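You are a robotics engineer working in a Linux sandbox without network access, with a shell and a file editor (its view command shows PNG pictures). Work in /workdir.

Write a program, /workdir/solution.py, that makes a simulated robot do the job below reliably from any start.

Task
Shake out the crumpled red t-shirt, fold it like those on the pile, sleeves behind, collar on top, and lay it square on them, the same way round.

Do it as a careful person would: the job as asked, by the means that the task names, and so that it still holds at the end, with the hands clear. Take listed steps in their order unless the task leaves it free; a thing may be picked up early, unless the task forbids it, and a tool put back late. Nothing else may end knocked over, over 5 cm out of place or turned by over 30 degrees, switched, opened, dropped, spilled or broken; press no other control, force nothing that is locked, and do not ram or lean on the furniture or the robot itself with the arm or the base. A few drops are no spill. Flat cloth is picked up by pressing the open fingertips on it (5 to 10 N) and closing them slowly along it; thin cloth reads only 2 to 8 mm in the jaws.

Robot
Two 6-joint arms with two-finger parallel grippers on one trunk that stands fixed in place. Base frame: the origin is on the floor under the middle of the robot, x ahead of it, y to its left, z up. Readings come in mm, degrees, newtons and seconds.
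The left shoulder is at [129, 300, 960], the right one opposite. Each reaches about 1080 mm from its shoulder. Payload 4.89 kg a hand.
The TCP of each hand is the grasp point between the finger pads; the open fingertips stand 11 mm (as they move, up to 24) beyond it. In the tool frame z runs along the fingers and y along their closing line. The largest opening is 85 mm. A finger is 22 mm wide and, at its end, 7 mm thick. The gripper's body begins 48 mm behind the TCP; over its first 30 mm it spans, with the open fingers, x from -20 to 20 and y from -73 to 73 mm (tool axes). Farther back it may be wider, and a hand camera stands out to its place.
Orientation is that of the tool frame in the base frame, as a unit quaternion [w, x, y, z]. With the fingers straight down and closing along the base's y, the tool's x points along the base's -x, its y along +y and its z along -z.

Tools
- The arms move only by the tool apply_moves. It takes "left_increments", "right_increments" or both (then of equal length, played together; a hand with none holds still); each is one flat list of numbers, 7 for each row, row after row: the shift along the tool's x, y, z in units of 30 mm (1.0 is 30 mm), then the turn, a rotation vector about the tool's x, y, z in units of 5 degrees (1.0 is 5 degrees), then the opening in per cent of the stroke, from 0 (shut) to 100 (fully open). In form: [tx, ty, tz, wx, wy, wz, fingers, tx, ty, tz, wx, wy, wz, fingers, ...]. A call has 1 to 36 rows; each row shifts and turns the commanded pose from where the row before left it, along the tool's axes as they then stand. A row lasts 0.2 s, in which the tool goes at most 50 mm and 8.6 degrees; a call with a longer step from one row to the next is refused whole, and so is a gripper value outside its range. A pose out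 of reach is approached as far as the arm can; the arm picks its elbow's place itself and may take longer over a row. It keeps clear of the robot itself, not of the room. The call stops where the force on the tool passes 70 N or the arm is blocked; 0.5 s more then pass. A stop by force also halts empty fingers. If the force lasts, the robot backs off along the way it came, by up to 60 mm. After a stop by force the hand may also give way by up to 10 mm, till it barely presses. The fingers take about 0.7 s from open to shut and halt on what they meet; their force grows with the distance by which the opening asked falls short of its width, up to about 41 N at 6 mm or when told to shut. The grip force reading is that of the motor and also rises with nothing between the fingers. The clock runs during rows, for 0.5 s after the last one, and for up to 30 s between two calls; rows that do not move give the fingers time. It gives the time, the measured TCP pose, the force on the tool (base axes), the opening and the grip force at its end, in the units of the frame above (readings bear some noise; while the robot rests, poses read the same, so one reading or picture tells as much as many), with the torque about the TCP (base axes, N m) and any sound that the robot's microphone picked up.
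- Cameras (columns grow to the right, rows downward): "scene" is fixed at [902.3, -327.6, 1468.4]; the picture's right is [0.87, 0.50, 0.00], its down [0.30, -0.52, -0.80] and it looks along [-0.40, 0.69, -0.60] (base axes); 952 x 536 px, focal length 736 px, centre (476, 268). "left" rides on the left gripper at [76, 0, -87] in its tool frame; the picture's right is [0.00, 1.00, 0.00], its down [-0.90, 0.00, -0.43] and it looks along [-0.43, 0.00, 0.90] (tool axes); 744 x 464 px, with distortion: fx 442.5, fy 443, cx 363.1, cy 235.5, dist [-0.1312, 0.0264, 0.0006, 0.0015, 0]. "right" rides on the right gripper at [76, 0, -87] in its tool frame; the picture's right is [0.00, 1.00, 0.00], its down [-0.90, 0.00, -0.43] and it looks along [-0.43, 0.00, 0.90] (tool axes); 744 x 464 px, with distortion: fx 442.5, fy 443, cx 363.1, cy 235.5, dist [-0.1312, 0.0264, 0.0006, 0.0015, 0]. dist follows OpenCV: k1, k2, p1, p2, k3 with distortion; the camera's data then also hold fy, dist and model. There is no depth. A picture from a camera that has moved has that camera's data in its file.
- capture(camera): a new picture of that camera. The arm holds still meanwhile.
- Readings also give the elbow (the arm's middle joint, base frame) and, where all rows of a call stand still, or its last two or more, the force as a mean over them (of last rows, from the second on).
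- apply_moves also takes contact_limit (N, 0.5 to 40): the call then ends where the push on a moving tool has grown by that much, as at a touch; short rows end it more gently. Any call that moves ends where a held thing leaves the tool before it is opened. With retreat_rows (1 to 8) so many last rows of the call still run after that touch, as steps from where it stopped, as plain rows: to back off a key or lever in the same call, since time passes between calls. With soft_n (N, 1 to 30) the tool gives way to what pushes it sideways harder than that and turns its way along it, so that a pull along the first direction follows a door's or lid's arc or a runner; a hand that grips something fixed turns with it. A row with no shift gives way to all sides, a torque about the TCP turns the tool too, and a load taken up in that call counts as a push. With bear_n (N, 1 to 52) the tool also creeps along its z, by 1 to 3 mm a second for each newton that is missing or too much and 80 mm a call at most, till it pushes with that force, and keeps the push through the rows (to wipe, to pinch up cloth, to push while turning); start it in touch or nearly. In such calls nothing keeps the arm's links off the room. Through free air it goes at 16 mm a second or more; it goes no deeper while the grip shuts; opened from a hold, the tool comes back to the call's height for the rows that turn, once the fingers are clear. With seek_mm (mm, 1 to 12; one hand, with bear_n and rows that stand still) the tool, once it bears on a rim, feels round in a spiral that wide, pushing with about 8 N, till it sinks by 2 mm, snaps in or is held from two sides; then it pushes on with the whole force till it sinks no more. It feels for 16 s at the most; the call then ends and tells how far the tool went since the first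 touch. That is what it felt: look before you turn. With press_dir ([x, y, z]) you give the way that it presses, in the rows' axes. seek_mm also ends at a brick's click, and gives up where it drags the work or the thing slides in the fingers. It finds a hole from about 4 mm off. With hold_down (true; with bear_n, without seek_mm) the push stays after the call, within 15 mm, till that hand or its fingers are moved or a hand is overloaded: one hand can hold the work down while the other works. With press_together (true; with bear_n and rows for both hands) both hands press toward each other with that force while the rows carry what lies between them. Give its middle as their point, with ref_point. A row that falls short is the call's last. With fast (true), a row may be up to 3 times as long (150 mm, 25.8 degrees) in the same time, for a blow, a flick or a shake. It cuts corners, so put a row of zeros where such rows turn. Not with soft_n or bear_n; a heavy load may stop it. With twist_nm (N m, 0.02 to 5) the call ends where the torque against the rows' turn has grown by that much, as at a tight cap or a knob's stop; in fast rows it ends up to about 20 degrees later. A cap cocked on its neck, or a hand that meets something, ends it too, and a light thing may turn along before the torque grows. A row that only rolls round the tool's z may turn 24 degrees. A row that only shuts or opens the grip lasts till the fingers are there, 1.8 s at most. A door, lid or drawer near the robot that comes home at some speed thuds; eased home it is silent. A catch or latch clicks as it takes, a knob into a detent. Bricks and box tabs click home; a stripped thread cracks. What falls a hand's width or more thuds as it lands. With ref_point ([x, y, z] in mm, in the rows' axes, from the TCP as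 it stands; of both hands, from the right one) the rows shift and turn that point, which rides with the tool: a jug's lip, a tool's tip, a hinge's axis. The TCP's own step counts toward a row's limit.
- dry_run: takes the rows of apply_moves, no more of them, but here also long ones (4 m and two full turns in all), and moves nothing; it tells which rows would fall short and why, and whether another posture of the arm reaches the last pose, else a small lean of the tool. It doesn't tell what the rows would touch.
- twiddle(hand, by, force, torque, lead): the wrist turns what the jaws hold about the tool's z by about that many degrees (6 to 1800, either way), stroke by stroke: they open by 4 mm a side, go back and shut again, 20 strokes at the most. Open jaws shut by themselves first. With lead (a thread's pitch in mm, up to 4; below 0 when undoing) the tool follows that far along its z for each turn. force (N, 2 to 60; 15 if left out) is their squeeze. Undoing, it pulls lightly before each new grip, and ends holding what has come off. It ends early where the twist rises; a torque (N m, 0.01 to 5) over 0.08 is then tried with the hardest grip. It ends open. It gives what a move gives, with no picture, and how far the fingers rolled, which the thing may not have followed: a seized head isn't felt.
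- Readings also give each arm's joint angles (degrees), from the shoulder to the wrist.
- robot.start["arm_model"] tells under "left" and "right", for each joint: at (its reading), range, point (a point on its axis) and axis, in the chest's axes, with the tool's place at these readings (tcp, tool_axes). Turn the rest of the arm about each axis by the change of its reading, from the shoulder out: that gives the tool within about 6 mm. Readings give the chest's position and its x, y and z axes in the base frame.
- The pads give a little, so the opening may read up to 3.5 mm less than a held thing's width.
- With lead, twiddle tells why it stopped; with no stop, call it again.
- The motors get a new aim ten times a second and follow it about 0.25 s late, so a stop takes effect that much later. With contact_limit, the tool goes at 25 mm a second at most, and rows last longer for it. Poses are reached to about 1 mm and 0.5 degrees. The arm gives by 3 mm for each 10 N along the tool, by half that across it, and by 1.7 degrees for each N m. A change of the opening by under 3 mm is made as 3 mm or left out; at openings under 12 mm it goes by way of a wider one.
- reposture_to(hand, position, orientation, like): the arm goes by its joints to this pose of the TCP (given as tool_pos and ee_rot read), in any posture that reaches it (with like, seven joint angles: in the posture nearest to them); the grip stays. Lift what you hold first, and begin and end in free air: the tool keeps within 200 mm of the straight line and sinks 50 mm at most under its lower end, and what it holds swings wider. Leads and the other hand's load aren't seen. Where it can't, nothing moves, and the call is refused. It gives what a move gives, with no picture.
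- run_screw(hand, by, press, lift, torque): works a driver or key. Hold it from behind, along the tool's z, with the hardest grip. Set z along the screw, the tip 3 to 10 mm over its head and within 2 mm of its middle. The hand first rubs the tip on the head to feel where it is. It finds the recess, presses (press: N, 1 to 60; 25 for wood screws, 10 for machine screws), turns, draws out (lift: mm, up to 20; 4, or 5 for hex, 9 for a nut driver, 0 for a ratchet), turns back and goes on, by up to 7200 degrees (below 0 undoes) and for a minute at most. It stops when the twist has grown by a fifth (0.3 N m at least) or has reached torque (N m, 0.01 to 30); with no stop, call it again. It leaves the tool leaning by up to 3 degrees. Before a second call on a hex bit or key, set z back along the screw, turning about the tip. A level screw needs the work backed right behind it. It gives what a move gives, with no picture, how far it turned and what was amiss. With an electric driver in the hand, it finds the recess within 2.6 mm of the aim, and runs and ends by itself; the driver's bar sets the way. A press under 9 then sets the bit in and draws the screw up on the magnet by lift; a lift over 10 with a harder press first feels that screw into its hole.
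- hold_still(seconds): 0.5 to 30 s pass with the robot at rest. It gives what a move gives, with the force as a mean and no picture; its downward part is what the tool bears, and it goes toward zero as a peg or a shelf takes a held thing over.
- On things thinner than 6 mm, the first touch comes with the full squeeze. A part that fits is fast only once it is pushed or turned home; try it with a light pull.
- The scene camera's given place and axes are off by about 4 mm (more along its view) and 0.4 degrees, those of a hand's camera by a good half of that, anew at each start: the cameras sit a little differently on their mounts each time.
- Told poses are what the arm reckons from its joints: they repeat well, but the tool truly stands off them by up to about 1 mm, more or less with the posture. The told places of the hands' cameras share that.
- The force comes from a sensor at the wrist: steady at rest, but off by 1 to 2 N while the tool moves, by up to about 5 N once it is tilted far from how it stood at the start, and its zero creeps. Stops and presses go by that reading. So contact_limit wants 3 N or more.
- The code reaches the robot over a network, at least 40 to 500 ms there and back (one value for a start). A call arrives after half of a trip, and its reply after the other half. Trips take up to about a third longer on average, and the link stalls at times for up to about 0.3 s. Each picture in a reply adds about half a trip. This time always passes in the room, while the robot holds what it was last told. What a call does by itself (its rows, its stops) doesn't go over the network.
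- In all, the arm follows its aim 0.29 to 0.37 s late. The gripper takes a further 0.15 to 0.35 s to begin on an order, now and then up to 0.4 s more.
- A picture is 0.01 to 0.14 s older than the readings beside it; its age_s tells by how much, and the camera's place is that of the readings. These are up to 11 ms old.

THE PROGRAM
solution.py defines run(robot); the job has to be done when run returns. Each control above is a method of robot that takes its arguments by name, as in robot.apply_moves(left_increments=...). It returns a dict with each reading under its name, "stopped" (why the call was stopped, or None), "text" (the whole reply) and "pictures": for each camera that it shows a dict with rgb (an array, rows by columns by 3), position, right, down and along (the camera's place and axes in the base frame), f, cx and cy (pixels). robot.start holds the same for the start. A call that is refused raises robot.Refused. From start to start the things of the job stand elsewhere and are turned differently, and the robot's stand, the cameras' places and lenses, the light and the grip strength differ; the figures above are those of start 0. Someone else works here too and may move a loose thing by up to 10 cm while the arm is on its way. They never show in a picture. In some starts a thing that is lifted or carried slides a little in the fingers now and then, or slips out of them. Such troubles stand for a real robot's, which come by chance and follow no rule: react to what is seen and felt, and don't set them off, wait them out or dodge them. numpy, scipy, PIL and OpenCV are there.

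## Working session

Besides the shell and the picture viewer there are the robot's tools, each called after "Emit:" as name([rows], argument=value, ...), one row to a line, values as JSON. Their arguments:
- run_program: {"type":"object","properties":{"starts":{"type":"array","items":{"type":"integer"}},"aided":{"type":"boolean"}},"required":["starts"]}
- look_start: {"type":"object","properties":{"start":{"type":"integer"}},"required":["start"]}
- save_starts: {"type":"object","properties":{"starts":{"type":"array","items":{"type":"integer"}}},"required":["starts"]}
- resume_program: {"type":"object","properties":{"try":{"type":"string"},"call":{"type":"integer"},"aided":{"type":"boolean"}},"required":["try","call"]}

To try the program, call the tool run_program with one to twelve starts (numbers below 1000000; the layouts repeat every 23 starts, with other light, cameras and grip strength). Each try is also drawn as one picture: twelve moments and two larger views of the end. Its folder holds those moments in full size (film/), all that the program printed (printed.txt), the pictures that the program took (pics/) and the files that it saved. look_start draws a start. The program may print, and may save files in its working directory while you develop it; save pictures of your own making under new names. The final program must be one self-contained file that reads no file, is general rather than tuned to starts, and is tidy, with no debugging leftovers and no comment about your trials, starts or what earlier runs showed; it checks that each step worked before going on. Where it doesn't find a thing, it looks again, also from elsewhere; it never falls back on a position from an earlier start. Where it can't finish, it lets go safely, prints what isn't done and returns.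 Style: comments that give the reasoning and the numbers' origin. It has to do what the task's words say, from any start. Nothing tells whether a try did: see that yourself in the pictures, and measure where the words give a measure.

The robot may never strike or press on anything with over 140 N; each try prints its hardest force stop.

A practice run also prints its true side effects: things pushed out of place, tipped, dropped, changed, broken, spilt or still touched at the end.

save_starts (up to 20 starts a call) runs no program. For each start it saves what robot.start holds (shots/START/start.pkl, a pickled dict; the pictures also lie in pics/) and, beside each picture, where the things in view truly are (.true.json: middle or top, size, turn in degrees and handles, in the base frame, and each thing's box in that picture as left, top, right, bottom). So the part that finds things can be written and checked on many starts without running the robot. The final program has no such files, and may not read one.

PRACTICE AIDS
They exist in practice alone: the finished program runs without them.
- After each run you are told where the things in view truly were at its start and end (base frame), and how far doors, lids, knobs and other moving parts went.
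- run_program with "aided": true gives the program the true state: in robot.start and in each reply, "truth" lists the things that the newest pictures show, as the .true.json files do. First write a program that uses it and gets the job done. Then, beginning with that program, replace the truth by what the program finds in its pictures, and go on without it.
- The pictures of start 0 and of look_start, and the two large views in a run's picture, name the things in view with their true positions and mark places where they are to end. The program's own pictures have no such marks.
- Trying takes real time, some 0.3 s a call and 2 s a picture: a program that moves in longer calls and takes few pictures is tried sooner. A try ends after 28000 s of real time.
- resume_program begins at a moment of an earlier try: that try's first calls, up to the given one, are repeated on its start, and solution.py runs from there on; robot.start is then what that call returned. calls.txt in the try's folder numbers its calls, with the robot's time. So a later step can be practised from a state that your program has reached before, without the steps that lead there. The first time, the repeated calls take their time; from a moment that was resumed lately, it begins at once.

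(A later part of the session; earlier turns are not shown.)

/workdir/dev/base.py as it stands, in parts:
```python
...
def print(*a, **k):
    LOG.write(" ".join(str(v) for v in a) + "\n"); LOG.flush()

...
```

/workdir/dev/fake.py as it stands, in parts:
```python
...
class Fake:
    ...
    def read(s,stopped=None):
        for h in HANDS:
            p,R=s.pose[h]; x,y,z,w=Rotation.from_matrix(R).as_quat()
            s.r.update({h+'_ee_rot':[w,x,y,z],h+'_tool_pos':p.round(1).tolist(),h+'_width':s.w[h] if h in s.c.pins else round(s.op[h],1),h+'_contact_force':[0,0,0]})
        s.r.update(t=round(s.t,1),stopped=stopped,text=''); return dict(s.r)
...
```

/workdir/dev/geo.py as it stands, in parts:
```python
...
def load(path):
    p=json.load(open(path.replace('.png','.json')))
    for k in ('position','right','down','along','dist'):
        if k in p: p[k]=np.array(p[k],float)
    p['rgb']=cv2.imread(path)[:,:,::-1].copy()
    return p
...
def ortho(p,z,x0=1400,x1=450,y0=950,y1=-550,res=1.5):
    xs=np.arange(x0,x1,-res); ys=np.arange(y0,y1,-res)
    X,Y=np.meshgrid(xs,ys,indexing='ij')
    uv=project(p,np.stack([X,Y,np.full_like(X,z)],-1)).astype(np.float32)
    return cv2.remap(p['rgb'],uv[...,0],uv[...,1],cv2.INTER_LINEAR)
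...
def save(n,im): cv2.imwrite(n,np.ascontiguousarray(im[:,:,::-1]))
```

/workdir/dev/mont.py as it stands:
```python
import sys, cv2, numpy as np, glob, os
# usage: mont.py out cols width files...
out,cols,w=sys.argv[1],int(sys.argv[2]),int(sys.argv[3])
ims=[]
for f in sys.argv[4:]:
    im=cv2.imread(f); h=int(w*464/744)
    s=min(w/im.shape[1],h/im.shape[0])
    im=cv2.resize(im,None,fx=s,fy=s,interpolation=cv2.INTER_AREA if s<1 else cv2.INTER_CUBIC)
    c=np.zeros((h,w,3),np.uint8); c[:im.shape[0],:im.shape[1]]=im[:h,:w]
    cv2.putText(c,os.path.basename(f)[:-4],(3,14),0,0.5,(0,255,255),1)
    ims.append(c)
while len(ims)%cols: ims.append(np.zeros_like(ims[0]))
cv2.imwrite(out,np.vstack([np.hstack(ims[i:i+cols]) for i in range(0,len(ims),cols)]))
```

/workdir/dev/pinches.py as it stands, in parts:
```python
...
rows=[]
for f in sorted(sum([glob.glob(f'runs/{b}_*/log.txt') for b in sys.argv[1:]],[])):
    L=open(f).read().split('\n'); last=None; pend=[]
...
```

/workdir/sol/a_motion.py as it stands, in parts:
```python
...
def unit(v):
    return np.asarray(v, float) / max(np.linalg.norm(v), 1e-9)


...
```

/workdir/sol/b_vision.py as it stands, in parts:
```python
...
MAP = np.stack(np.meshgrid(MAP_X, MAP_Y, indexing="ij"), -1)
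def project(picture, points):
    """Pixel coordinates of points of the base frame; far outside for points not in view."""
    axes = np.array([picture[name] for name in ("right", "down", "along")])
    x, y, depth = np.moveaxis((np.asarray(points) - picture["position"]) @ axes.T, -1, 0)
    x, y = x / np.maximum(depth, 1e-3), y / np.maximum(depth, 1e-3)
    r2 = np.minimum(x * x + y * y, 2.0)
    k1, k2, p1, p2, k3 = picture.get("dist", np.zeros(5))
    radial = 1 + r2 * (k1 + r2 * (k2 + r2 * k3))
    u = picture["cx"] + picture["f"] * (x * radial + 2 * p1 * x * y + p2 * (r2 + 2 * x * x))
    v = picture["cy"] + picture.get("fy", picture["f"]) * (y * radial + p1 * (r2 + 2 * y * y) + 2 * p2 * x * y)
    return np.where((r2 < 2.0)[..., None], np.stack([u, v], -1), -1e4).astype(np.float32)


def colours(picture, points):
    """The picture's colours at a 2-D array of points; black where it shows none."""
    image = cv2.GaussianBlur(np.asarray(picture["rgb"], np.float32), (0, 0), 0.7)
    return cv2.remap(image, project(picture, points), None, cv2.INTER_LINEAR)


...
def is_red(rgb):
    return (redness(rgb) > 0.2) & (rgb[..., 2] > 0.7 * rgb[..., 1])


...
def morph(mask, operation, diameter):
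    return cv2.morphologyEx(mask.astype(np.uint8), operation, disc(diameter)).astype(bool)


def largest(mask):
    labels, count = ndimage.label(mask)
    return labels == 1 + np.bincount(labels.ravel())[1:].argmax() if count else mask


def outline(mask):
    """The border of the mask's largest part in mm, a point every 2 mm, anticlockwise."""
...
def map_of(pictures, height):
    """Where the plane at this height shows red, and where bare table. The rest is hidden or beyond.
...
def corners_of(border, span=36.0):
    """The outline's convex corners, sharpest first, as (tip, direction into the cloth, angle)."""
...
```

View /workdir/out/a.png

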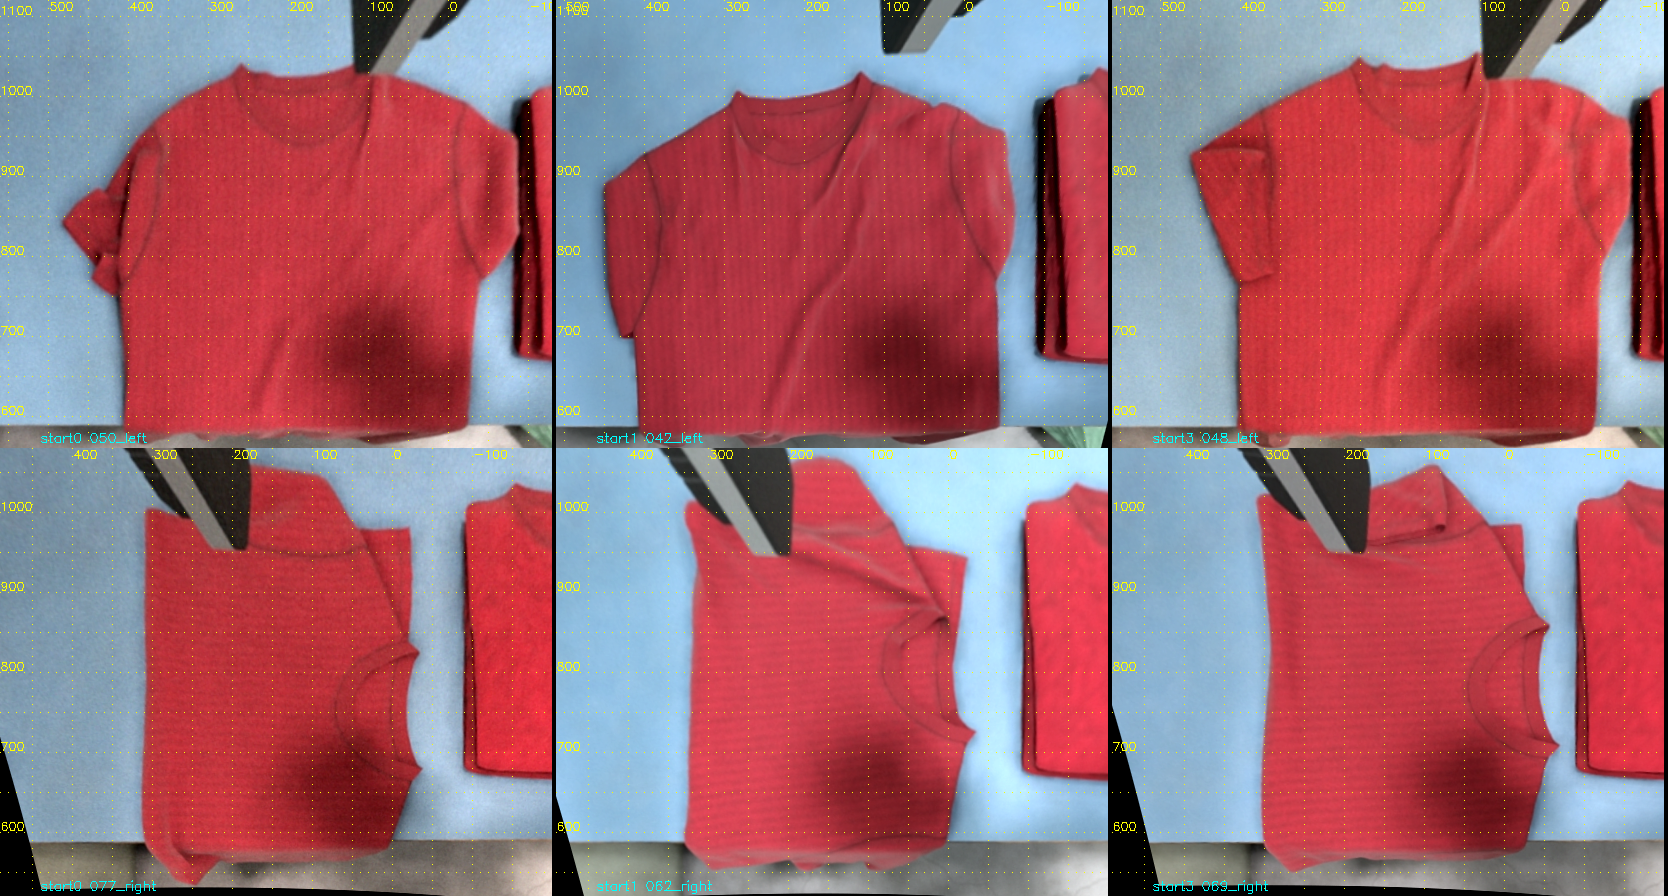

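```bash
cd /workdir; cat > dev/neck.py <<'EOF'

def left_of(direction):
    return np.array([-direction[1], direction[0]])


def find_neckline(picture, height, near, up, shape=(86.0, 85.0, 1.3)):
    us, vs = np.arange(-190.0, 191.0), np.arange(-150.0, 61.0)
    patch = near + us[:, None, None] * left_of(up) + vs[None, :, None] * up
    rgb = colours(picture, np.dstack([patch, np.full(patch.shape[:2], height)]))
    inside = ndimage.binary_erosion(is_red(ndimage.gaussian_filter(rgb, (2, 2, 0))), iterations=5)
    light = np.log(rgb.sum(-1) + 10)
    bends = [inside * ndimage.gaussian_filter(light, SIG, order=order) for order in ((2, 0), (1, 1), (0, 2))]
    grain = 1.48 * np.median(abs(bends[2][inside])) if inside.any() else 1.0
    t = np.radians(np.arange(-72, 73, 2.0))
    best = (0.0, near, up)
    for turn in np.radians(np.arange(-12, 13, 4)):
        for wide, deep in ((86, 85), (80, 85), (86, 77), (80, 92)):
            arc = np.c_[wide * np.sin(t), -deep * np.cos(t) ** shape[2]] @ [[np.cos(turn), -np.sin(turn)], [np.sin(turn), np.cos(turn)]]
            normals = np.gradient(arc, axis=0)[:, ::-1] * [-1, 1]
            normals /= np.linalg.norm(normals, axis=1)[:, None]
            total = 0
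            for (u, v), (a, b) in zip(np.round(arc).astype(int), normals):
                window = np.s_[100 + u:281 + u, 115 + v:186 + v]
                total = total + np.clip((a * a * bends[0][window] + 2 * a * b * bends[1][window] + b * b * bends[2][window]) / grain, -CL, CL)
            i, j = np.unravel_index(total.argmax(), total.shape)
            score = total[i, j] / len(t)
            if score > best[0]:
                best = (score, near + (i - 90) * left_of(up) + (j - 35) * up, np.degrees(turn), wide, deep, round(grain*1e4,1), total.std() / len(t))
    return best
SIG, CL = 1.6, 3.0
EOF
cat > dev/t_neck.py <<'EOF'
import sys,time; sys.path.insert(0,'dev'); import geo
exec(open('sol/a_motion.py').read()); exec(open('sol/b_vision.py').read()); exec(open('dev/neck.py').read())
for a in sys.argv[1:]: exec(a)
X,Y=np.array([1.,0]),np.array([0,-1.])
S=[('015_start0/050_left',1025,200,743,X),('015_start0/051_right',1025,200,743,X),('015_start1/042_left',1000,200,743,X),('015_start1/043_right',1000,200,743,X),('015_start3/048_left',1035,180,743,X),('015_start3/049_right',1035,180,743,X),
('015_start0/076_left',765,-15,748,Y),('015_start0/077_right',765,-15,748,Y),('015_start1/061_left',765,0,748,Y),('015_start1/062_right',765,0,748,Y),('015_start3/068_left',765,-40,748,Y),('015_start3/069_right',765,-40,748,Y),
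('015_start0/096_right',990,-233,795,X),('015_start1/081_right',980,-233,795,X),('015_start3/093_right',990,-233,795,X),('015_start3/003_right',1005,-233,779,X),('015_start0/003_right',1005,-233,779,X),('015_start1/003_right',1005,-233,779,X)]
for f,x,y,z,up in S:
    r,n=f.split('/'); p=geo.load(f'runs/{r}/pics/{n}.png'); t=time.time()
    b=find_neckline(p,z,np.array([x,y],float),up)
    neg=[find_neckline(p,z,np.array([x,y],float)-k*up,up)[0] for k in (130,200)]
    print(f,round(b[0],2),b[1].round(),*np.round(b[2:],2),'neg',np.round(neg,2),round(time.time()-t,1))
EOF
python3 dev/t_neck.py
```

```text
015_start0/050_left 0.98 [1026.  180.] 4.0 86.0 85.0 24.1 0.17 neg [0.   0.01] 0.3
015_start0/051_right 1.69 [1025.  176.] 4.0 86.0 85.0 25.5 0.2 neg [0.11 0.17] 0.3
015_start1/042_left 1.36 [1000.  213.] -12.0 80.0 85.0 24.1 0.18 neg [0.04 0.07] 0.3
015_start1/043_right 1.07 [1001.  211.] -12.0 80.0 85.0 23.4 0.15 neg [0. 0.] 0.3
015_start3/048_left 1.03 [1032.  171.] 8.0 80.0 85.0 24.1 0.18 neg [0.48 0.18] 0.3
015_start3/049_right 1.51 [1034.  175.] 8.0 80.0 85.0 23.6 0.18 neg [0. 0.] 0.3
015_start0/076_left 1.61 [753.  -8.] -4.0 86.0 85.0 26.7 0.18 neg [0. 0.] 0.3
015_start0/077_right 1.93 [754. -14.] -4.0 86.0 85.0 29.9 0.2 neg [0.02 0.  ] 0.3
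015_start1/061_left 1.88 [804.   1.] -12.0 80.0 85.0 22.7 0.19 neg [0. 0.] 0.3
015_start1/062_right 1.42 [806.  -1.] -12.0 80.0 85.0 24.3 0.17 neg [0. 0.] 0.3
015_start3/068_left 1.75 [778. -41.] 4.0 86.0 85.0 25.3 0.18 neg [0. 0.] 0.3
015_start3/069_right 2.54 [781. -40.] 4.0 86.0 85.0 24.5 0.19 neg [0. 0.] 0.3
015_start0/096_right 1.27 [ 998. -243.] 12.0 80.0 92.0 26.5 0.17 neg [0.03 0.57] 0.3
015_start1/081_right 1.05 [ 979. -246.] 0.0 80.0 85.0 25.3 0.14 neg [0.   0.12] 0.3
015_start3/093_right 1.69 [ 992. -213.] 4.0 86.0 85.0 24.2 0.16 neg [0.   0.16] 0.3
015_start3/003_right 1.4 [1013. -226.] 4.0 80.0 85.0 23.4 0.18 neg [0. 0.] 0.2
015_start0/003_right 1.44 [1012. -226.] 4.0 80.0 85.0 25.3 0.21 neg [0.04 0.1 ] 0.2
015_start1/003_right 1.07 [1011. -230.] 4.0 80.0 85.0 23.5 0.16 neg [0. 0.] 0.2
```

```bash
cd /workdir; python3 dev/mont.py out/a.png 4 470 runs/011_start0/pics/035_right.png runs/011_start7/pics/035_right.png runs/011_start3/pics/036_right.png runs/011_start8/pics/034_right.png runs/011_start20/pics/034_right.png runs/012_start0/pics/045_right.png runs/012_start1/pics/043_right.png runs/012_start3/pics/043_right.png; ls runs/014_start0/pics/*.png | xargs -n1 basename | tr '\n' ' '
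```

```text
000_left.png 000_right.png 000_scene.png 002_left.png 003_right.png 012_right.png 024_right.png 037_scene.png 042_left.png 043_right.png 055_scene.png 057_scene.png 062_left.png 063_right.png 071_scene.png 074_scene.png 076_scene.png 078_scene.png 081_left.png 082_right.png 083_scene.png 
```

View /workdir/out/a.png

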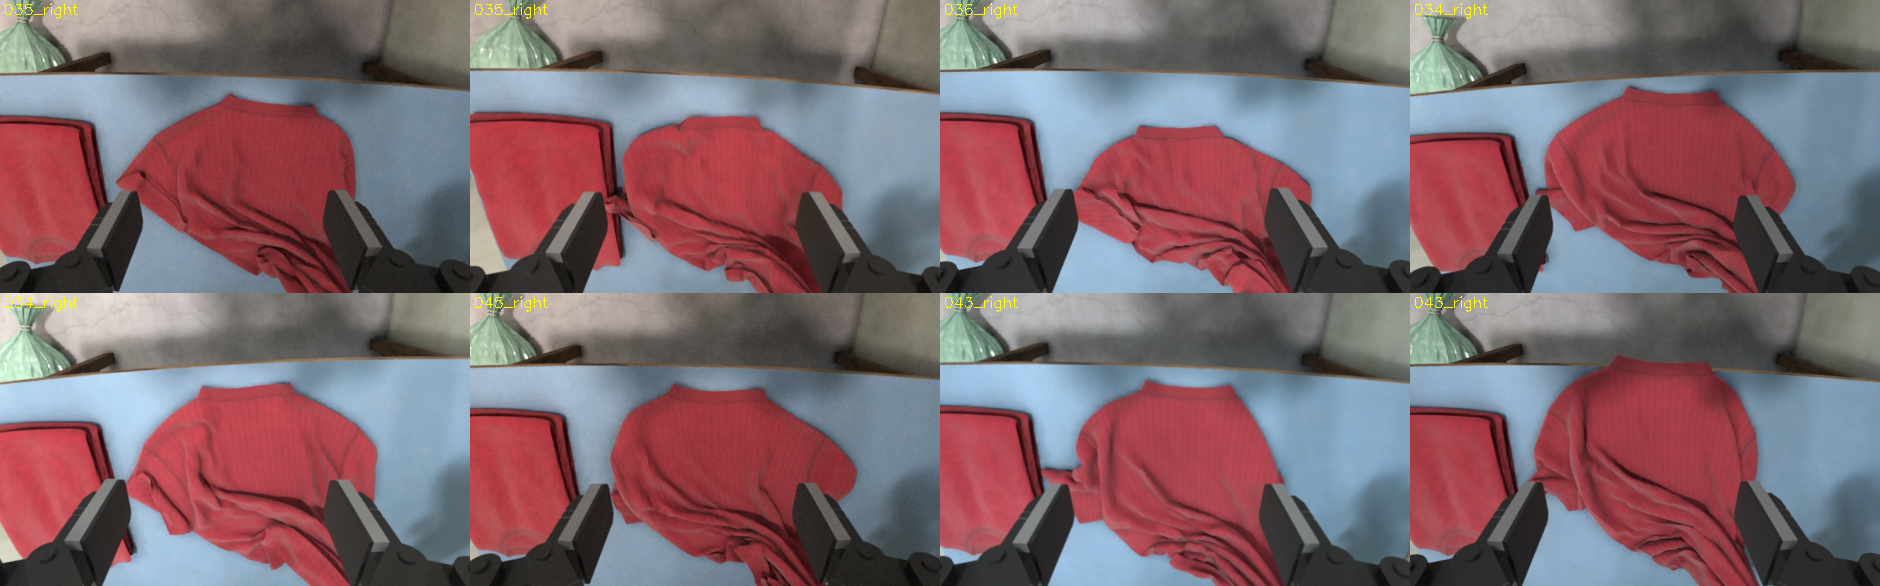

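```bash
cd /workdir; python3 - <<'EOF'
s=open('dev/neck.py').read()
s=s.replace("    bends = [","    light -= ndimage.gaussian_filter(light, 6)\n    bends = [")
open('dev/neck.py','w').write(s)
s=open('dev/t_neck.py').read()
s+='''
for f in '011_start0/035_right 011_start7/035_right 011_start3/036_right 011_start8/034_right 011_start20/034_right 012_start0/045_right 012_start1/043_right 012_start3/043_right'.split():
    r,n=f.split('/'); p=geo.load(f'runs/{r}/pics/{n}.png')
    m=largest(morph(map_of([p],743)[0]&(MAP[...,0]>560),cv2.MORPH_OPEN,60)); c=MAP[m]; x=c[:,0].min(); y=c[c[:,0]<x+25,1].mean()
    b=find_neckline(p,743,np.array([x+10,y]),-X); print('BACK',f,x,round(y),round(b[0],2),b[1].round(),*np.round(b[2:],2))
'''
open('dev/t_neck.py','w').write(s)
EOF
python3 dev/t_neck.py; python3 dev/t_neck.py SIG=2.0 CL=2.0 | awk '{print $1,$2,$3,$4,$5,$(NF-2),$(NF-1)}'
```

```text
015_start0/050_left 2.18 [1026.  181.] 4.0 86.0 85.0 14.0 0.22 neg [0.93 0.9 ] 0.3
015_start0/051_right 2.36 [1025.  176.] 4.0 86.0 85.0 17.9 0.22 neg [0.86 0.89] 0.3
015_start1/042_left 2.37 [1000.  213.] -12.0 80.0 85.0 8.8 0.3 neg [1.07 1.19] 0.3
015_start1/043_right 2.77 [1001.  212.] -8.0 80.0 85.0 7.7 0.27 neg [0.82 0.9 ] 0.3
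015_start3/048_left 2.38 [1032.  171.] 8.0 80.0 85.0 12.5 0.25 neg [1.17 1.02] 0.3
015_start3/049_right 2.53 [1033.  175.] 12.0 80.0 85.0 8.4 0.28 neg [0.97 0.9 ] 0.3
015_start0/076_left 2.32 [753.  -8.] -4.0 86.0 85.0 18.9 0.22 neg [0.79 0.77] 0.3
015_start0/077_right 2.46 [753. -14.] -8.0 86.0 85.0 23.5 0.22 neg [0.78 0.7 ] 0.3
015_start1/061_left 2.77 [805.   1.] -8.0 80.0 85.0 11.0 0.27 neg [0.89 0.89] 0.3
015_start1/062_right 2.43 [807.  -1.] -12.0 80.0 85.0 11.3 0.26 neg [0.93 0.85] 0.3
015_start3/068_left 2.72 [777. -41.] 4.0 86.0 85.0 17.4 0.22 neg [0.76 0.92] 0.3
015_start3/069_right 3.0 [781. -40.] 4.0 86.0 85.0 12.4 0.26 neg [0.89 0.88] 0.3
015_start0/096_right 2.03 [ 998. -243.] 12.0 80.0 92.0 18.7 0.21 neg [0.78 1.24] 0.3
015_start1/081_right 2.47 [ 979. -245.] -4.0 80.0 85.0 8.3 0.27 neg [0.92 0.97] 0.3
015_start3/093_right 2.95 [ 992. -213.] 4.0 86.0 85.0 9.5 0.26 neg [0.9  1.07] 0.3
015_start3/003_right 2.9 [1013. -226.] 4.0 80.0 85.0 9.1 0.3 neg [0.98 0.96] 0.3
015_start0/003_right 2.16 [1012. -226.] 4.0 80.0 85.0 17.7 0.24 neg [0.83 0.86] 0.3
015_start1/003_right 2.87 [1011. -230.] 4.0 80.0 85.0 7.8 0.3 neg [1.16 1.23] 0.3
BACK 011_start0/035_right 626.0 204 0.76 [658. 236.] -12.0 80.0 85.0 21.0 0.17
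BACK 011_start7/035_right 656.0 202 0.82 [660. 203.] -12.0 80.0 92.0 13.2 0.2
BACK 011_start3/036_right 678.0 176 0.87 [706. 189.] -12.0 80.0 85.0 11.7 0.23
BACK 011_start8/034_right 614.0 74 0.71 [652. -11.] -12.0 80.0 85.0 14.0 0.18
BACK 011_start20/034_right 620.0 73 0.83 [633.  73.] -12.0 80.0 85.0 12.3 0.23
BACK 012_start0/045_right 626.0 176 0.78 [658. 244.] -8.0 80.0 85.0 20.5 0.17
BACK 012_start1/043_right 618.0 179 0.76 [610. 153.] 12.0 80.0 92.0 10.2 0.17
BACK 012_start3/043_right 574.0 176 0.78 [618. 127.] -8.0 86.0 77.0 13.4 0.17
015_start0/050_left 1.79 [1026. 181.] 0.0 0.8 ]
015_start0/051_right 1.77 [1025. 176.] 8.0 [0.8 0.77]
015_start1/042_left 1.6 [1000. 213.] -12.0 [0.88 0.93]
015_start1/043_right 1.93 [1001. 212.] -4.0 [0.77 0.74]
015_start3/048_left 1.81 [1032. 171.] 8.0 [1.07 0.87]
015_start3/049_right 1.71 [1033. 175.] 12.0 [0.76 0.78]
015_start0/076_left 1.87 [753. -7.] -8.0 [0.76 0.75]
015_start0/077_right 1.94 [754. -15.] 0.0 [0.75 0.64]
015_start1/061_left 1.96 [805. 2.] -8.0 [0.71 0.79]
015_start1/062_right 1.72 [807. -1.] -8.0 [0.8 0.75]
015_start3/068_left 1.99 [777. -41.] 4.0 [0.75 0.88]
015_start3/069_right 2.0 [780. -39.] 4.0 [0.74 0.71]
015_start0/096_right 1.55 [ 998. -243.] 1.1 ]
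015_start1/081_right 1.66 [ 979. -246.] [0.81 0.82]
015_start3/093_right 1.99 [ 992. -213.] [0.76 0.84]
015_start3/003_right 2.0 [1013. -226.] 4.0 [0.9 0.94]
015_start0/003_right 1.82 [1012. -226.] 4.0 [0.81 0.83]
015_start1/003_right 2.0 [1011. -230.] 4.0 [1.02 1.08]
BACK 011_start0/035_right 626.0 204 0.7 92.0 14.0
BACK 011_start7/035_right 656.0 202 0.72 77.0 9.2
BACK 011_start3/036_right 678.0 176 0.77 85.0 8.4
BACK 011_start8/034_right 614.0 74 0.66 92.0 9.5
BACK 011_start20/034_right 620.0 73 0.72 85.0 8.7
BACK 012_start0/045_right 626.0 176 0.73 85.0 13.3
BACK 012_start1/043_right 618.0 179 0.69 92.0 7.1
BACK 012_start3/043_right 574.0 176 0.67 77.0 9.2
```

```bash
cd /workdir; python3 - <<'EOF'
import json
for i in range(23):
    seen={}
    for c in ('left','right','scene'):
        for t in json.load(open(f'shots/{i}/pics/000_{c}.true.json'))['things']:
            if 'folded' in t['name']: seen[t['centre'][2]]=(t['centre'],t.get('yaw'),t.get('size'))
    print(i,list(seen.values()))
EOF
cat runs/015_start3/printed.txt | head -30; python3 dev/o.py out/a.png 1.0 4 runs/014_start0/pics/003_right.png:600:1080:-440:0:779 runs/014_start7/pics/003_right.png:600:1080:-340:100:779 runs/014_start8/pics/003_right.png:600:1080:-540:-100:779 runs/007_start5/pics/003_right.png:650:1130:-500:-60:779 runs/015_start0/pics/096_right.png:600:1080:-440:0:795 runs/015_start1/pics/081_right.png:600:1080:-440:0:795 runs/015_start3/pics/093_right.png:600:1080:-440:0:795 runs/015_start3/pics/092_left.png:600:1080:-440:0:795
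```

```text
0 [([851.0, -233.0, 769.0], -89.0, [286.0, 372.0, 20.0]), ([857.0, -228.0, 749.0], -91.0, [286.0, 372.0, 20.0])]
1 []
2 [([851.0, -233.0, 769.0], -89.0, [286.0, 372.0, 20.0]), ([857.0, -228.0, 749.0], -91.0, [286.0, 372.0, 20.0])]
3 []
4 []
5 [([901.0, -283.0, 769.0], -89.0, [286.0, 372.0, 20.0]), ([907.0, -278.0, 749.0], -91.0, [286.0, 372.0, 20.0])]
6 [([851.0, -283.0, 769.0], -89.0, [286.0, 372.0, 20.0]), ([857.0, -278.0, 749.0], -91.0, [286.0, 372.0, 20.0])]
7 [([851.0, -133.0, 769.0], -89.0, [286.0, 372.0, 20.0]), ([857.0, -128.0, 749.0], -91.0, [286.0, 372.0, 20.0])]
8 [([851.0, -333.0, 769.0], -89.0, [286.0, 372.0, 20.0])]
9 []
10 [([851.0, -233.0, 769.0], -89.0, [286.0, 372.0, 20.0]), ([857.0, -228.0, 749.0], -91.0, [286.0, 372.0, 20.0])]
11 [([851.0, -182.0, 769.0], -89.0, [286.0, 372.0, 20.0]), ([857.0, -178.0, 749.0], -91.0, [286.0, 372.0, 20.0])]
12 []
13 []
14 [([851.0, -333.0, 769.0], -89.0, [286.0, 372.0, 20.0]), ([857.0, -328.0, 749.0], -91.0, [286.0, 372.0, 20.0])]
15 []
16 []
17 [([851.0, -333.0, 769.0], -89.0, [286.0, 372.0, 20.0])]
18 [([851.0, -233.0, 769.0], -89.0, [286.0, 372.0, 20.0])]
19 [([851.0, -233.0, 769.0], -89.0, [286.0, 372.0, 20.0]), ([857.0, -228.0, 749.0], -91.0, [286.0, 372.0, 20.0])]
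20 []
21 []
22 []
```

View /workdir/out/a.png

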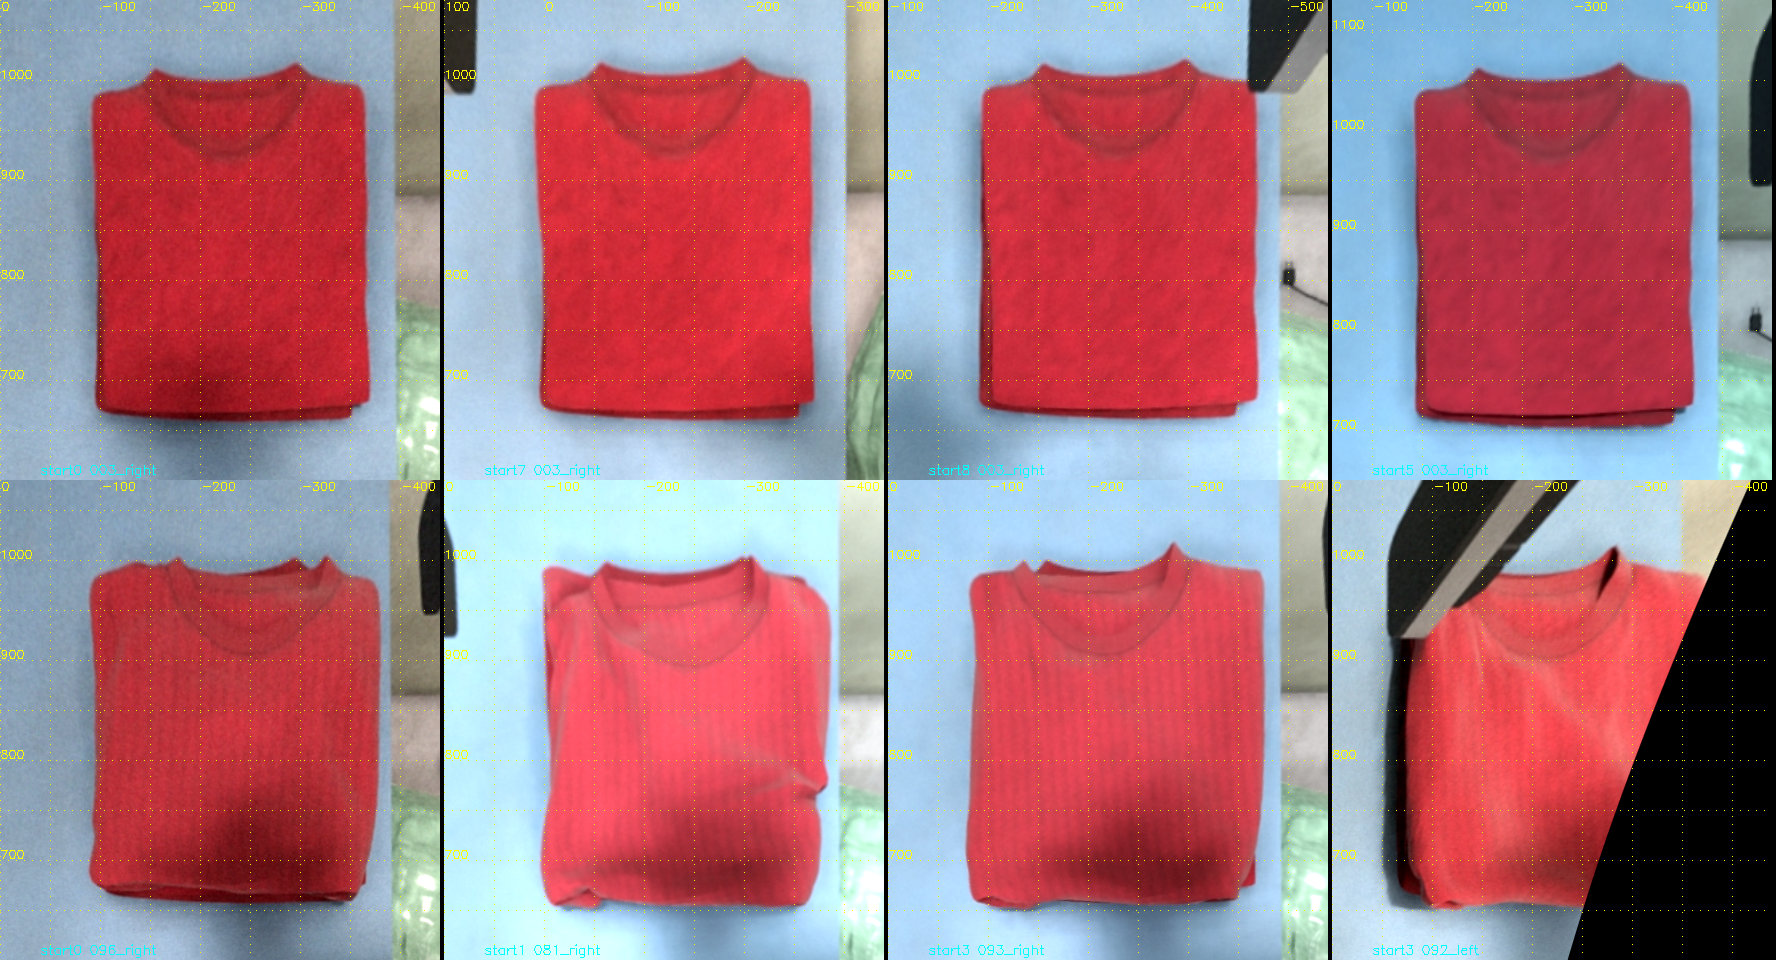

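```bash
cd /workdir; cat > dev/t_b.py <<'EOF'
import sys,glob,json,re; sys.path.insert(0,'dev'); import geo
exec(open('sol/a_motion.py').read()); exec(open('sol/b_vision.py').read()); exec(open('dev/neck.py').read())
PY={0:-233,1:-233,3:-233,7:-133,8:-333,20:-333}
ims=[]
for r in sorted(glob.glob('runs/01[0-5]_*')):
    i=int(r.split('start')[1]); L=open(r+'/log.txt').read().split('\n')
    ks=[k for k,l in enumerate(L) if l.startswith('B ')]
    pics=[f for f in sorted(glob.glob(r+'/pics/*_right.png')) if abs(geo.load(f)['position'][2]-1341)<8 and abs(geo.load(f)['position'][1]-PY[i]-260)<15]
    for k,f in zip(ks,pics):
        p=geo.load(f); hand=np.array(eval(re.search(r' L (\[.*?\])',L[k-2]).group(1)),float); B=np.array(eval(re.search(r'(\[\[.*?\]\])',L[k-1]).group(1))[1],float)
        hand[0]+=8
        m=largest(map_of([p],743)[0]&(MAP[...,1]>PY[i]+158)&(MAP[...,0]>570)); b=outline(m)
        print(f[5:],'B',B,'hand',hand)
        im=np.ascontiguousarray(geo.ortho(p,743,1150,560,560,-200,2))
        for tip,inw,ang in corners_of(b)[:7]:
            d=np.linalg.norm(tip-hand[:2]); to=unit(hand[:2]-tip)
            off=np.degrees(np.arctan2(np.cross(inw,to),inw@to))
            if 300<d<480: print('    ','B' if np.linalg.norm(tip-B[:2])<30 else ' ',tip.round(),f'ang {ang:.0f} dist {d:.0f} off {off:.0f} edge-off {abs(off)-ang/2:.0f}')
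            cv2.circle(im,(int((560-tip[1])/2),int((1150-tip[0])/2)),4,(255,255,0))
        cv2.circle(im,(int((560-B[1])/2),int((1150-B[0])/2)),7,(0,255,0)); cv2.putText(im,f[5:16],(2,12),0,.45,(255,255,0),1); ims.append(im)
while len(ims)%5: ims.append(0*ims[0])
geo.save('out/a.png',np.vstack([np.hstack(ims[i:i+5]) for i in range(0,len(ims),5)]))
EOF
python3 dev/t_b.py 2>&1 | grep -v Deprec | grep -v "off=np"
```

```text
011_start0/pics/021_right.png B [747. 156. 742.] hand [1018.  400.  832.]
       [1071.  -73.] ang 96 dist 476 off -37 edge-off -11
     B [739. 150.] ang 98 dist 374 off 49 edge-off 0
011_start1/pics/020_right.png B [749. 156. 742.] hand [1019.  396.  833.]
       [1113.  -73.] ang 90 dist 478 off -36 edge-off -9
     B [738. 149.] ang 109 dist 374 off 50 edge-off -4
       [922. -73.] ang 139 dist 478 off 11 edge-off -59
011_start20/pics/020_right.png B [748.  42. 742.] hand [1020.  295.  832.]
       [1113. -173.] ang 88 dist 477 off -37 edge-off -7
     B [733.  36.] ang 94 dist 387 off 39 edge-off -8
011_start3/pics/022_right.png B [762. 149. 742.] hand [1018.  400.  832.]
     B [750. 149.] ang 117 dist 367 off 49 edge-off -10
       [881. -44.] ang 133 dist 464 off 53 edge-off -13
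011_start8/pics/020_right.png B [751.  12. 747.] hand [1020.  296.  833.]
       [1110. -173.] ang 90 dist 477 off -36 edge-off -8
     B [759.  14.] ang 112 dist 385 off 55 edge-off -1
       [ 922. -173.] ang 144 dist 480 off 7 edge-off -64
012_start0/pics/024_right.png B [700. 194. 742.] hand [1019.  399.  831.]
       [1101.  -74.] ang 83 dist 480 off -39 edge-off -2
     B [700. 195.] ang 95 dist 379 off 44 edge-off -3
012_start1/pics/023_right.png B [698. 182. 742.] hand [1020.  397.  831.]
       [1097.  -73.] ang 84 dist 477 off -40 edge-off -2
     B [690. 175.] ang 91 dist 397 off 45 edge-off -1
012_start3/pics/023_right.png B [750. 139. 742.] hand [1019.  399.  831.]
       [1079.  -73.] ang 86 dist 476 off -41 edge-off -2
     B [743. 138.] ang 95 dist 380 off 47 edge-off -1
014_start0/pics/024_right.png B [752. 140. 742.] hand [1019.  399.  832.]
     B [745. 132.] ang 98 dist 383 off 38 edge-off -11
       [939. -73.] ang 134 dist 479 off 15 edge-off -52
014_start1/pics/023_right.png B [690. 183. 743.] hand [1018.  398.  830.]
       [1094.  -72.] ang 84 dist 476 off -42 edge-off -1
     B [691. 180.] ang 97 dist 393 off 46 edge-off -2
014_start20/pics/022_right.png B [727.  38. 742.] hand [1019.  296.  832.]
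       [1072. -173.] ang 83 dist 472 off -44 edge-off 2
     B [717.  32.] ang 92 dist 401 off 39 edge-off -7
       [1082.  -99.] ang 107 dist 400 off -88 edge-off 35
014_start3/pics/022_right.png B [738. 142. 742.] hand [1020.  399.  832.]
     B [735. 139.] ang 94 dist 386 off 41 edge-off -6
014_start8/pics/021_right.png B [741.  38. 742.] hand [1020.  297.  833.]
       [1117. -173.] ang 90 dist 480 off -35 edge-off -9
     B [743.  32.] ang 94 dist 384 off 43 edge-off -4
015_start0/pics/024_right.png B [765. 143. 742.] hand [1018.  399.  831.]
     B [756. 138.] ang 95 dist 370 off 49 edge-off 1
015_start1/pics/023_right.png B [726. 222. 753.] hand [1020.  397.  833.]
       [1085.  -73.] ang 85 dist 475 off -40 edge-off -2
     B [703. 221.] ang 104 dist 363 off 50 edge-off -2
015_start3/pics/022_right.png B [742. 147. 742.] hand [1020.  399.  830.]
       [1065.  -73.] ang 93 dist 475 off -39 edge-off -7
       [750.  52.] ang 102 dist 439 off 77 edge-off 26
     B [732. 146.] ang 103 dist 383 off 50 edge-off -2
```

View /workdir/out/a.png

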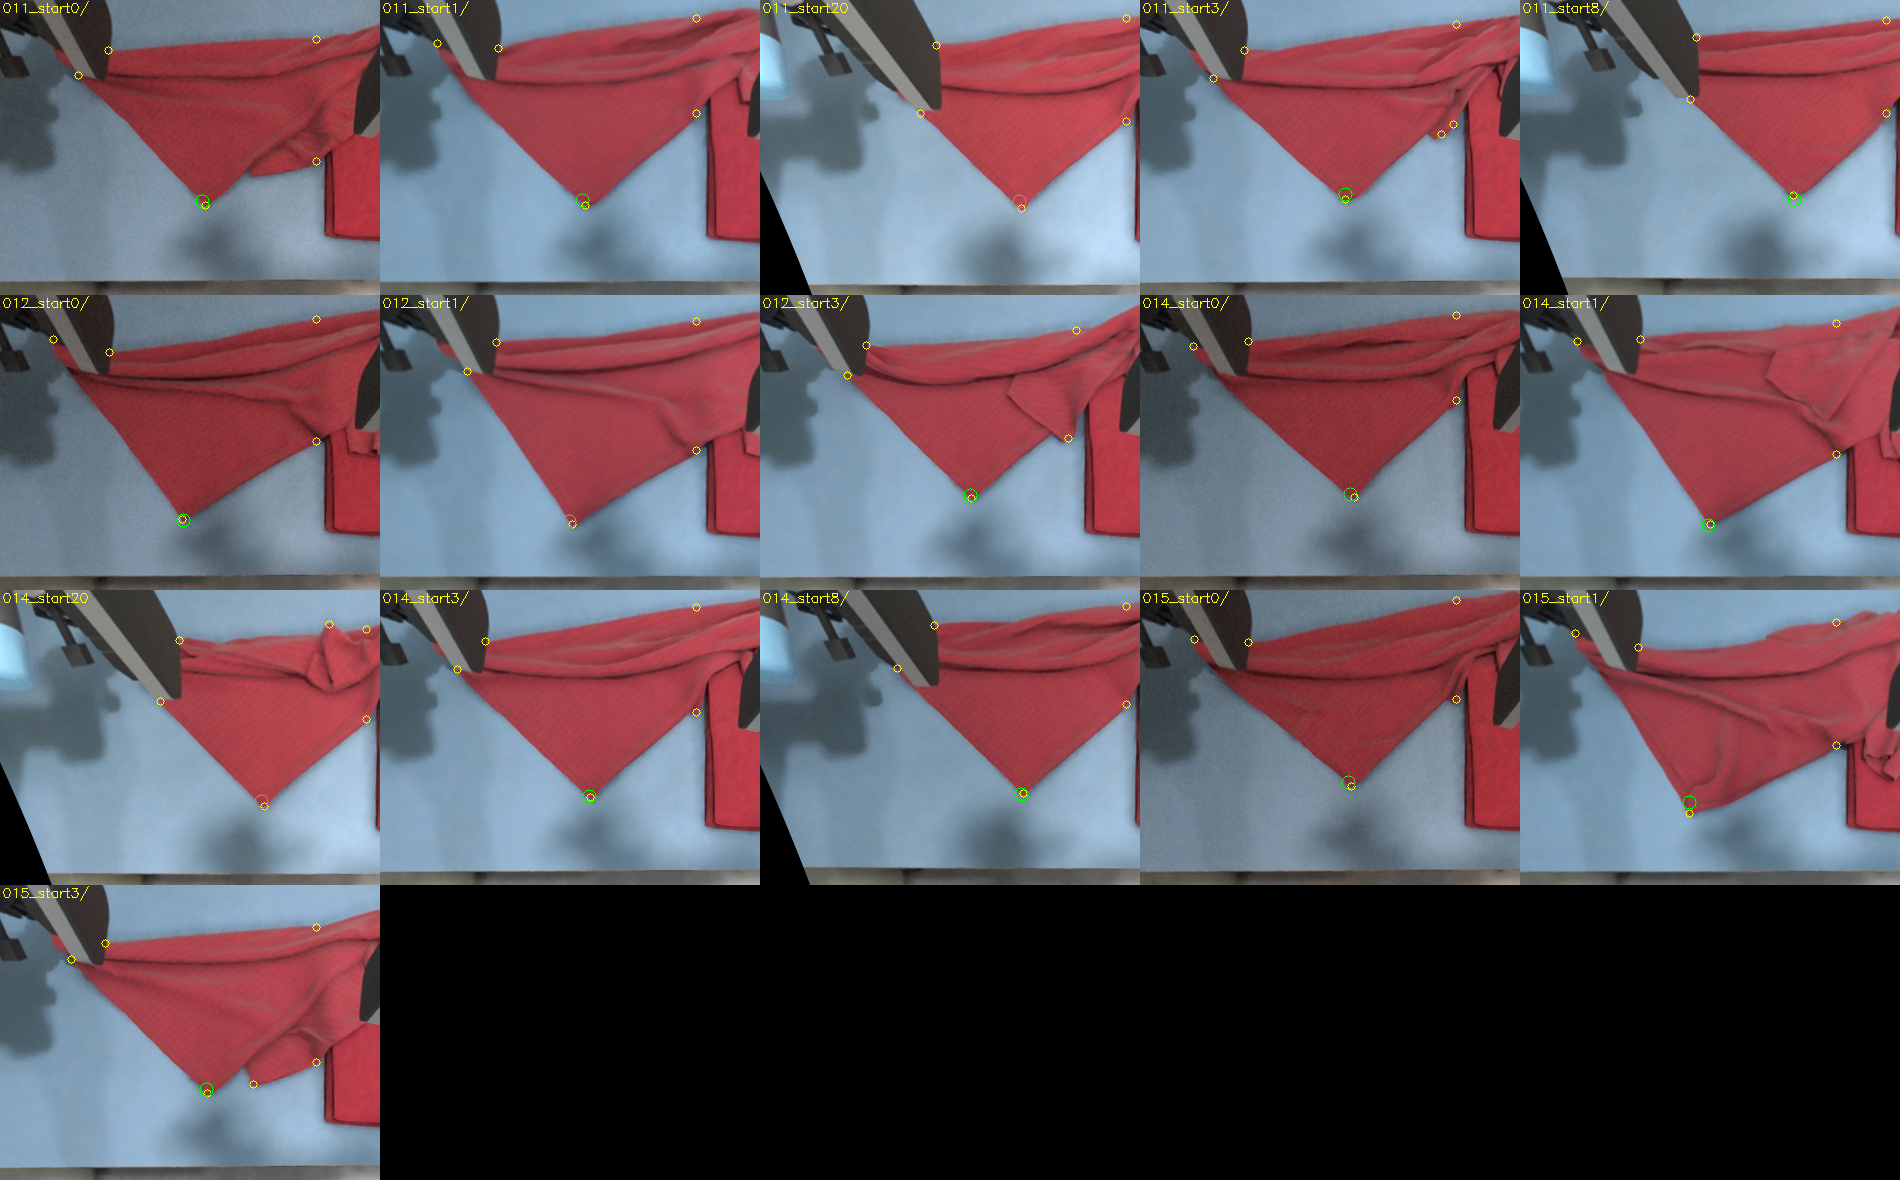

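```bash
cd /workdir; for r in 011_start7 014_start7; do grep -n -B7 -A3 "^B " runs/$r/log.txt | cut -c1-200; ls runs/$r/pics | grep png | tr '\n' ' '; done; python3 dev/mont.py out/a.png 3 620 runs/014_start7/pics/02[0-5]_right.png runs/011_start7/pics/02[0-3]_right.png runs/014_start7/pics/012_right.png runs/014_start8/pics/012_right.png runs/014_start7/pics/002_left.png runs/014_start8/pics/002_left.png
```

```text
12-[9 t=30.6 r=391 n=2] take_low L [768,227,1628] 4.4 [-2,-0,-1] R [791,220,960] 40.0 [-6,1,-1] 
13-[10 t=33.6 r=438 n=10] spread/carry L [691,500,1403] 4.8 [0,-5,0] R [687,-141,1401] 40.7 [-1,5,-2] 
14-[11 t=36.1 r=462 n=8] spread/shake L [691,500,1403] 4.8 [-0,-4,-0] R [687,-142,1401] 40.7 [-2,5,-2] 
15-[12 t=41.5 r=582 n=21] spread/carry L [1010,500,832] 4.8 [0,-4,1] R [1008,-144,831] 40.7 [-2,4,-1] 
16-[13 t=53.0 r=799 n=5] spread/let_go L [1011,500,833] 4.4 [-0,-1,1] R [978,-146,903] 48.8 [-1,0,-2] 
17-[14 t=55.3 r=834 n=6] spread/view L [1011,501,833] 4.4 [-0,-1,0] R [616,124,1253] 85.1 [-1,0,0] 
18-  15 pic right [[1040,502,811],[728,290,742],[847,-191,790],[940,24,766]] [1042,-160,762] 0.5 846.0 [[826,-180,781],[1088,-147,745],[1040,502,811],[712,284,753]]
19:B [719,286] 104.74792613418569 [728,290,742] dist 370.1267929393207
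20-[16 t=57.6 r=901 n=5] pinch L [1011,500,833] 4.4 [-1,-1,1] R [738,277,789] 42.1 [-1,1,-0] 
21-   pinch right [750,278,768] z [50,0,-87] x [-87,-0,-50]
22-[17 t=65.4 r=1027 n=5] pinch L [1011,500,833] 4.4 [-0,0,0] R [738,277,769] 2.1 [-1,0,1] 
000_left.png 000_right.png 000_scene.png 002_left.png 003_right.png 022_right.png 035_right.png 045_scene.png 050_left.png 052_right.png 058_scene.png 063_left.png 064_right.png 069_scene.png 072_scene.png 074_scene.png 076_scene.png 079_left.png 080_right.png 081_scene.png 14-[11 t=30.0 r=1187 n=2] take_second_corner L [742,318,1612] 4.4 [-2,0,-1] R [758,312,939] 6.0 [-6,1,-0] 
15-[12 t=33.4 r=1353 n=12] take_second_corner/carry L [689,501,1400] 4.4 [-0,-6,1] R [686,-142,1400] 5.5 [-1,6,-2] 
16-[13 t=35.1 r=1440 n=4] take_second_corner/shake L [688,500,1400] 4.4 [-0,-5,0] R [686,-142,1400] 5.5 [-2,6,-2] 
17-[14 t=40.7 r=1673 n=22] take_second_corner/carry L [1011,500,831] 4.4 [-0,-4,0] R [1006,-144,831] 5.5 [-2,5,-1] 
18-[15 t=43.7 r=1812 n=5] take_second_corner/let_go L [1011,501,832] 3.9 [-0,-1,0] R [976,-145,901] 50.4 [-1,2,-1] 
19-[16 t=45.9 r=1902 n=6] take_second_corner/view L [1011,500,831] 3.9 [-1,-0,0] R [615,124,1251] 85.1 [-1,1,0] 
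20-  17 pic right [[1038,495,801],[694,296,742],[818,-184,795],[933,25,756]] [1046,-160,767] 0.55 825.0 [[793,-178,781],[1117,-154,751],[1037,504,823],[687,292,751]]
21:B [695,296] 94.10305548085839 [694,296,742] dist 384.8161407026293
22-[18 t=48.4 r=1993 n=6] take_second_corner/pinch L [1012,500,832] 3.9 [-0,-0,0] R [713,287,778] 50.4 [-1,0,0] 
23-[19 t=50.5 r=2072 n=7] take_second_corner/pinch L [1012,500,832] 3.9 [-0,-0,0] R [713,288,765] 50.4 [-1,1,1] stopped in row 7 (right hand): the force on the tool changed by as much as was asked; th
24-   pinch right [721,288,743] z [34,1,-94] x [-94,-3,-34]
000_left.png 000_right.png 000_scene.png 002_left.png 003_right.png 012_right.png 024_right.png 036_scene.png 041_left.png 042_right.png 054_scene.png 056_scene.png 061_left.png 062_right.png 070_scene.png 073_scene.png 075_scene.png 077_scene.png 080_left.png 081_right.png 082_scene.png [ WARN:0@0.041] global loadsave.cpp:275 findDecoder imread_('runs/014_start8/pics/012_right.png'): can't open/read file: check file path/integrity
Traceback (most recent call last):
  File "/workdir/dev/mont.py", line 7, in <module>
    s=min(w/im.shape[1],h/im.shape[0])
            ^^^^^^^^
AttributeError: 'NoneType' object has no attribute 'shape'
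```

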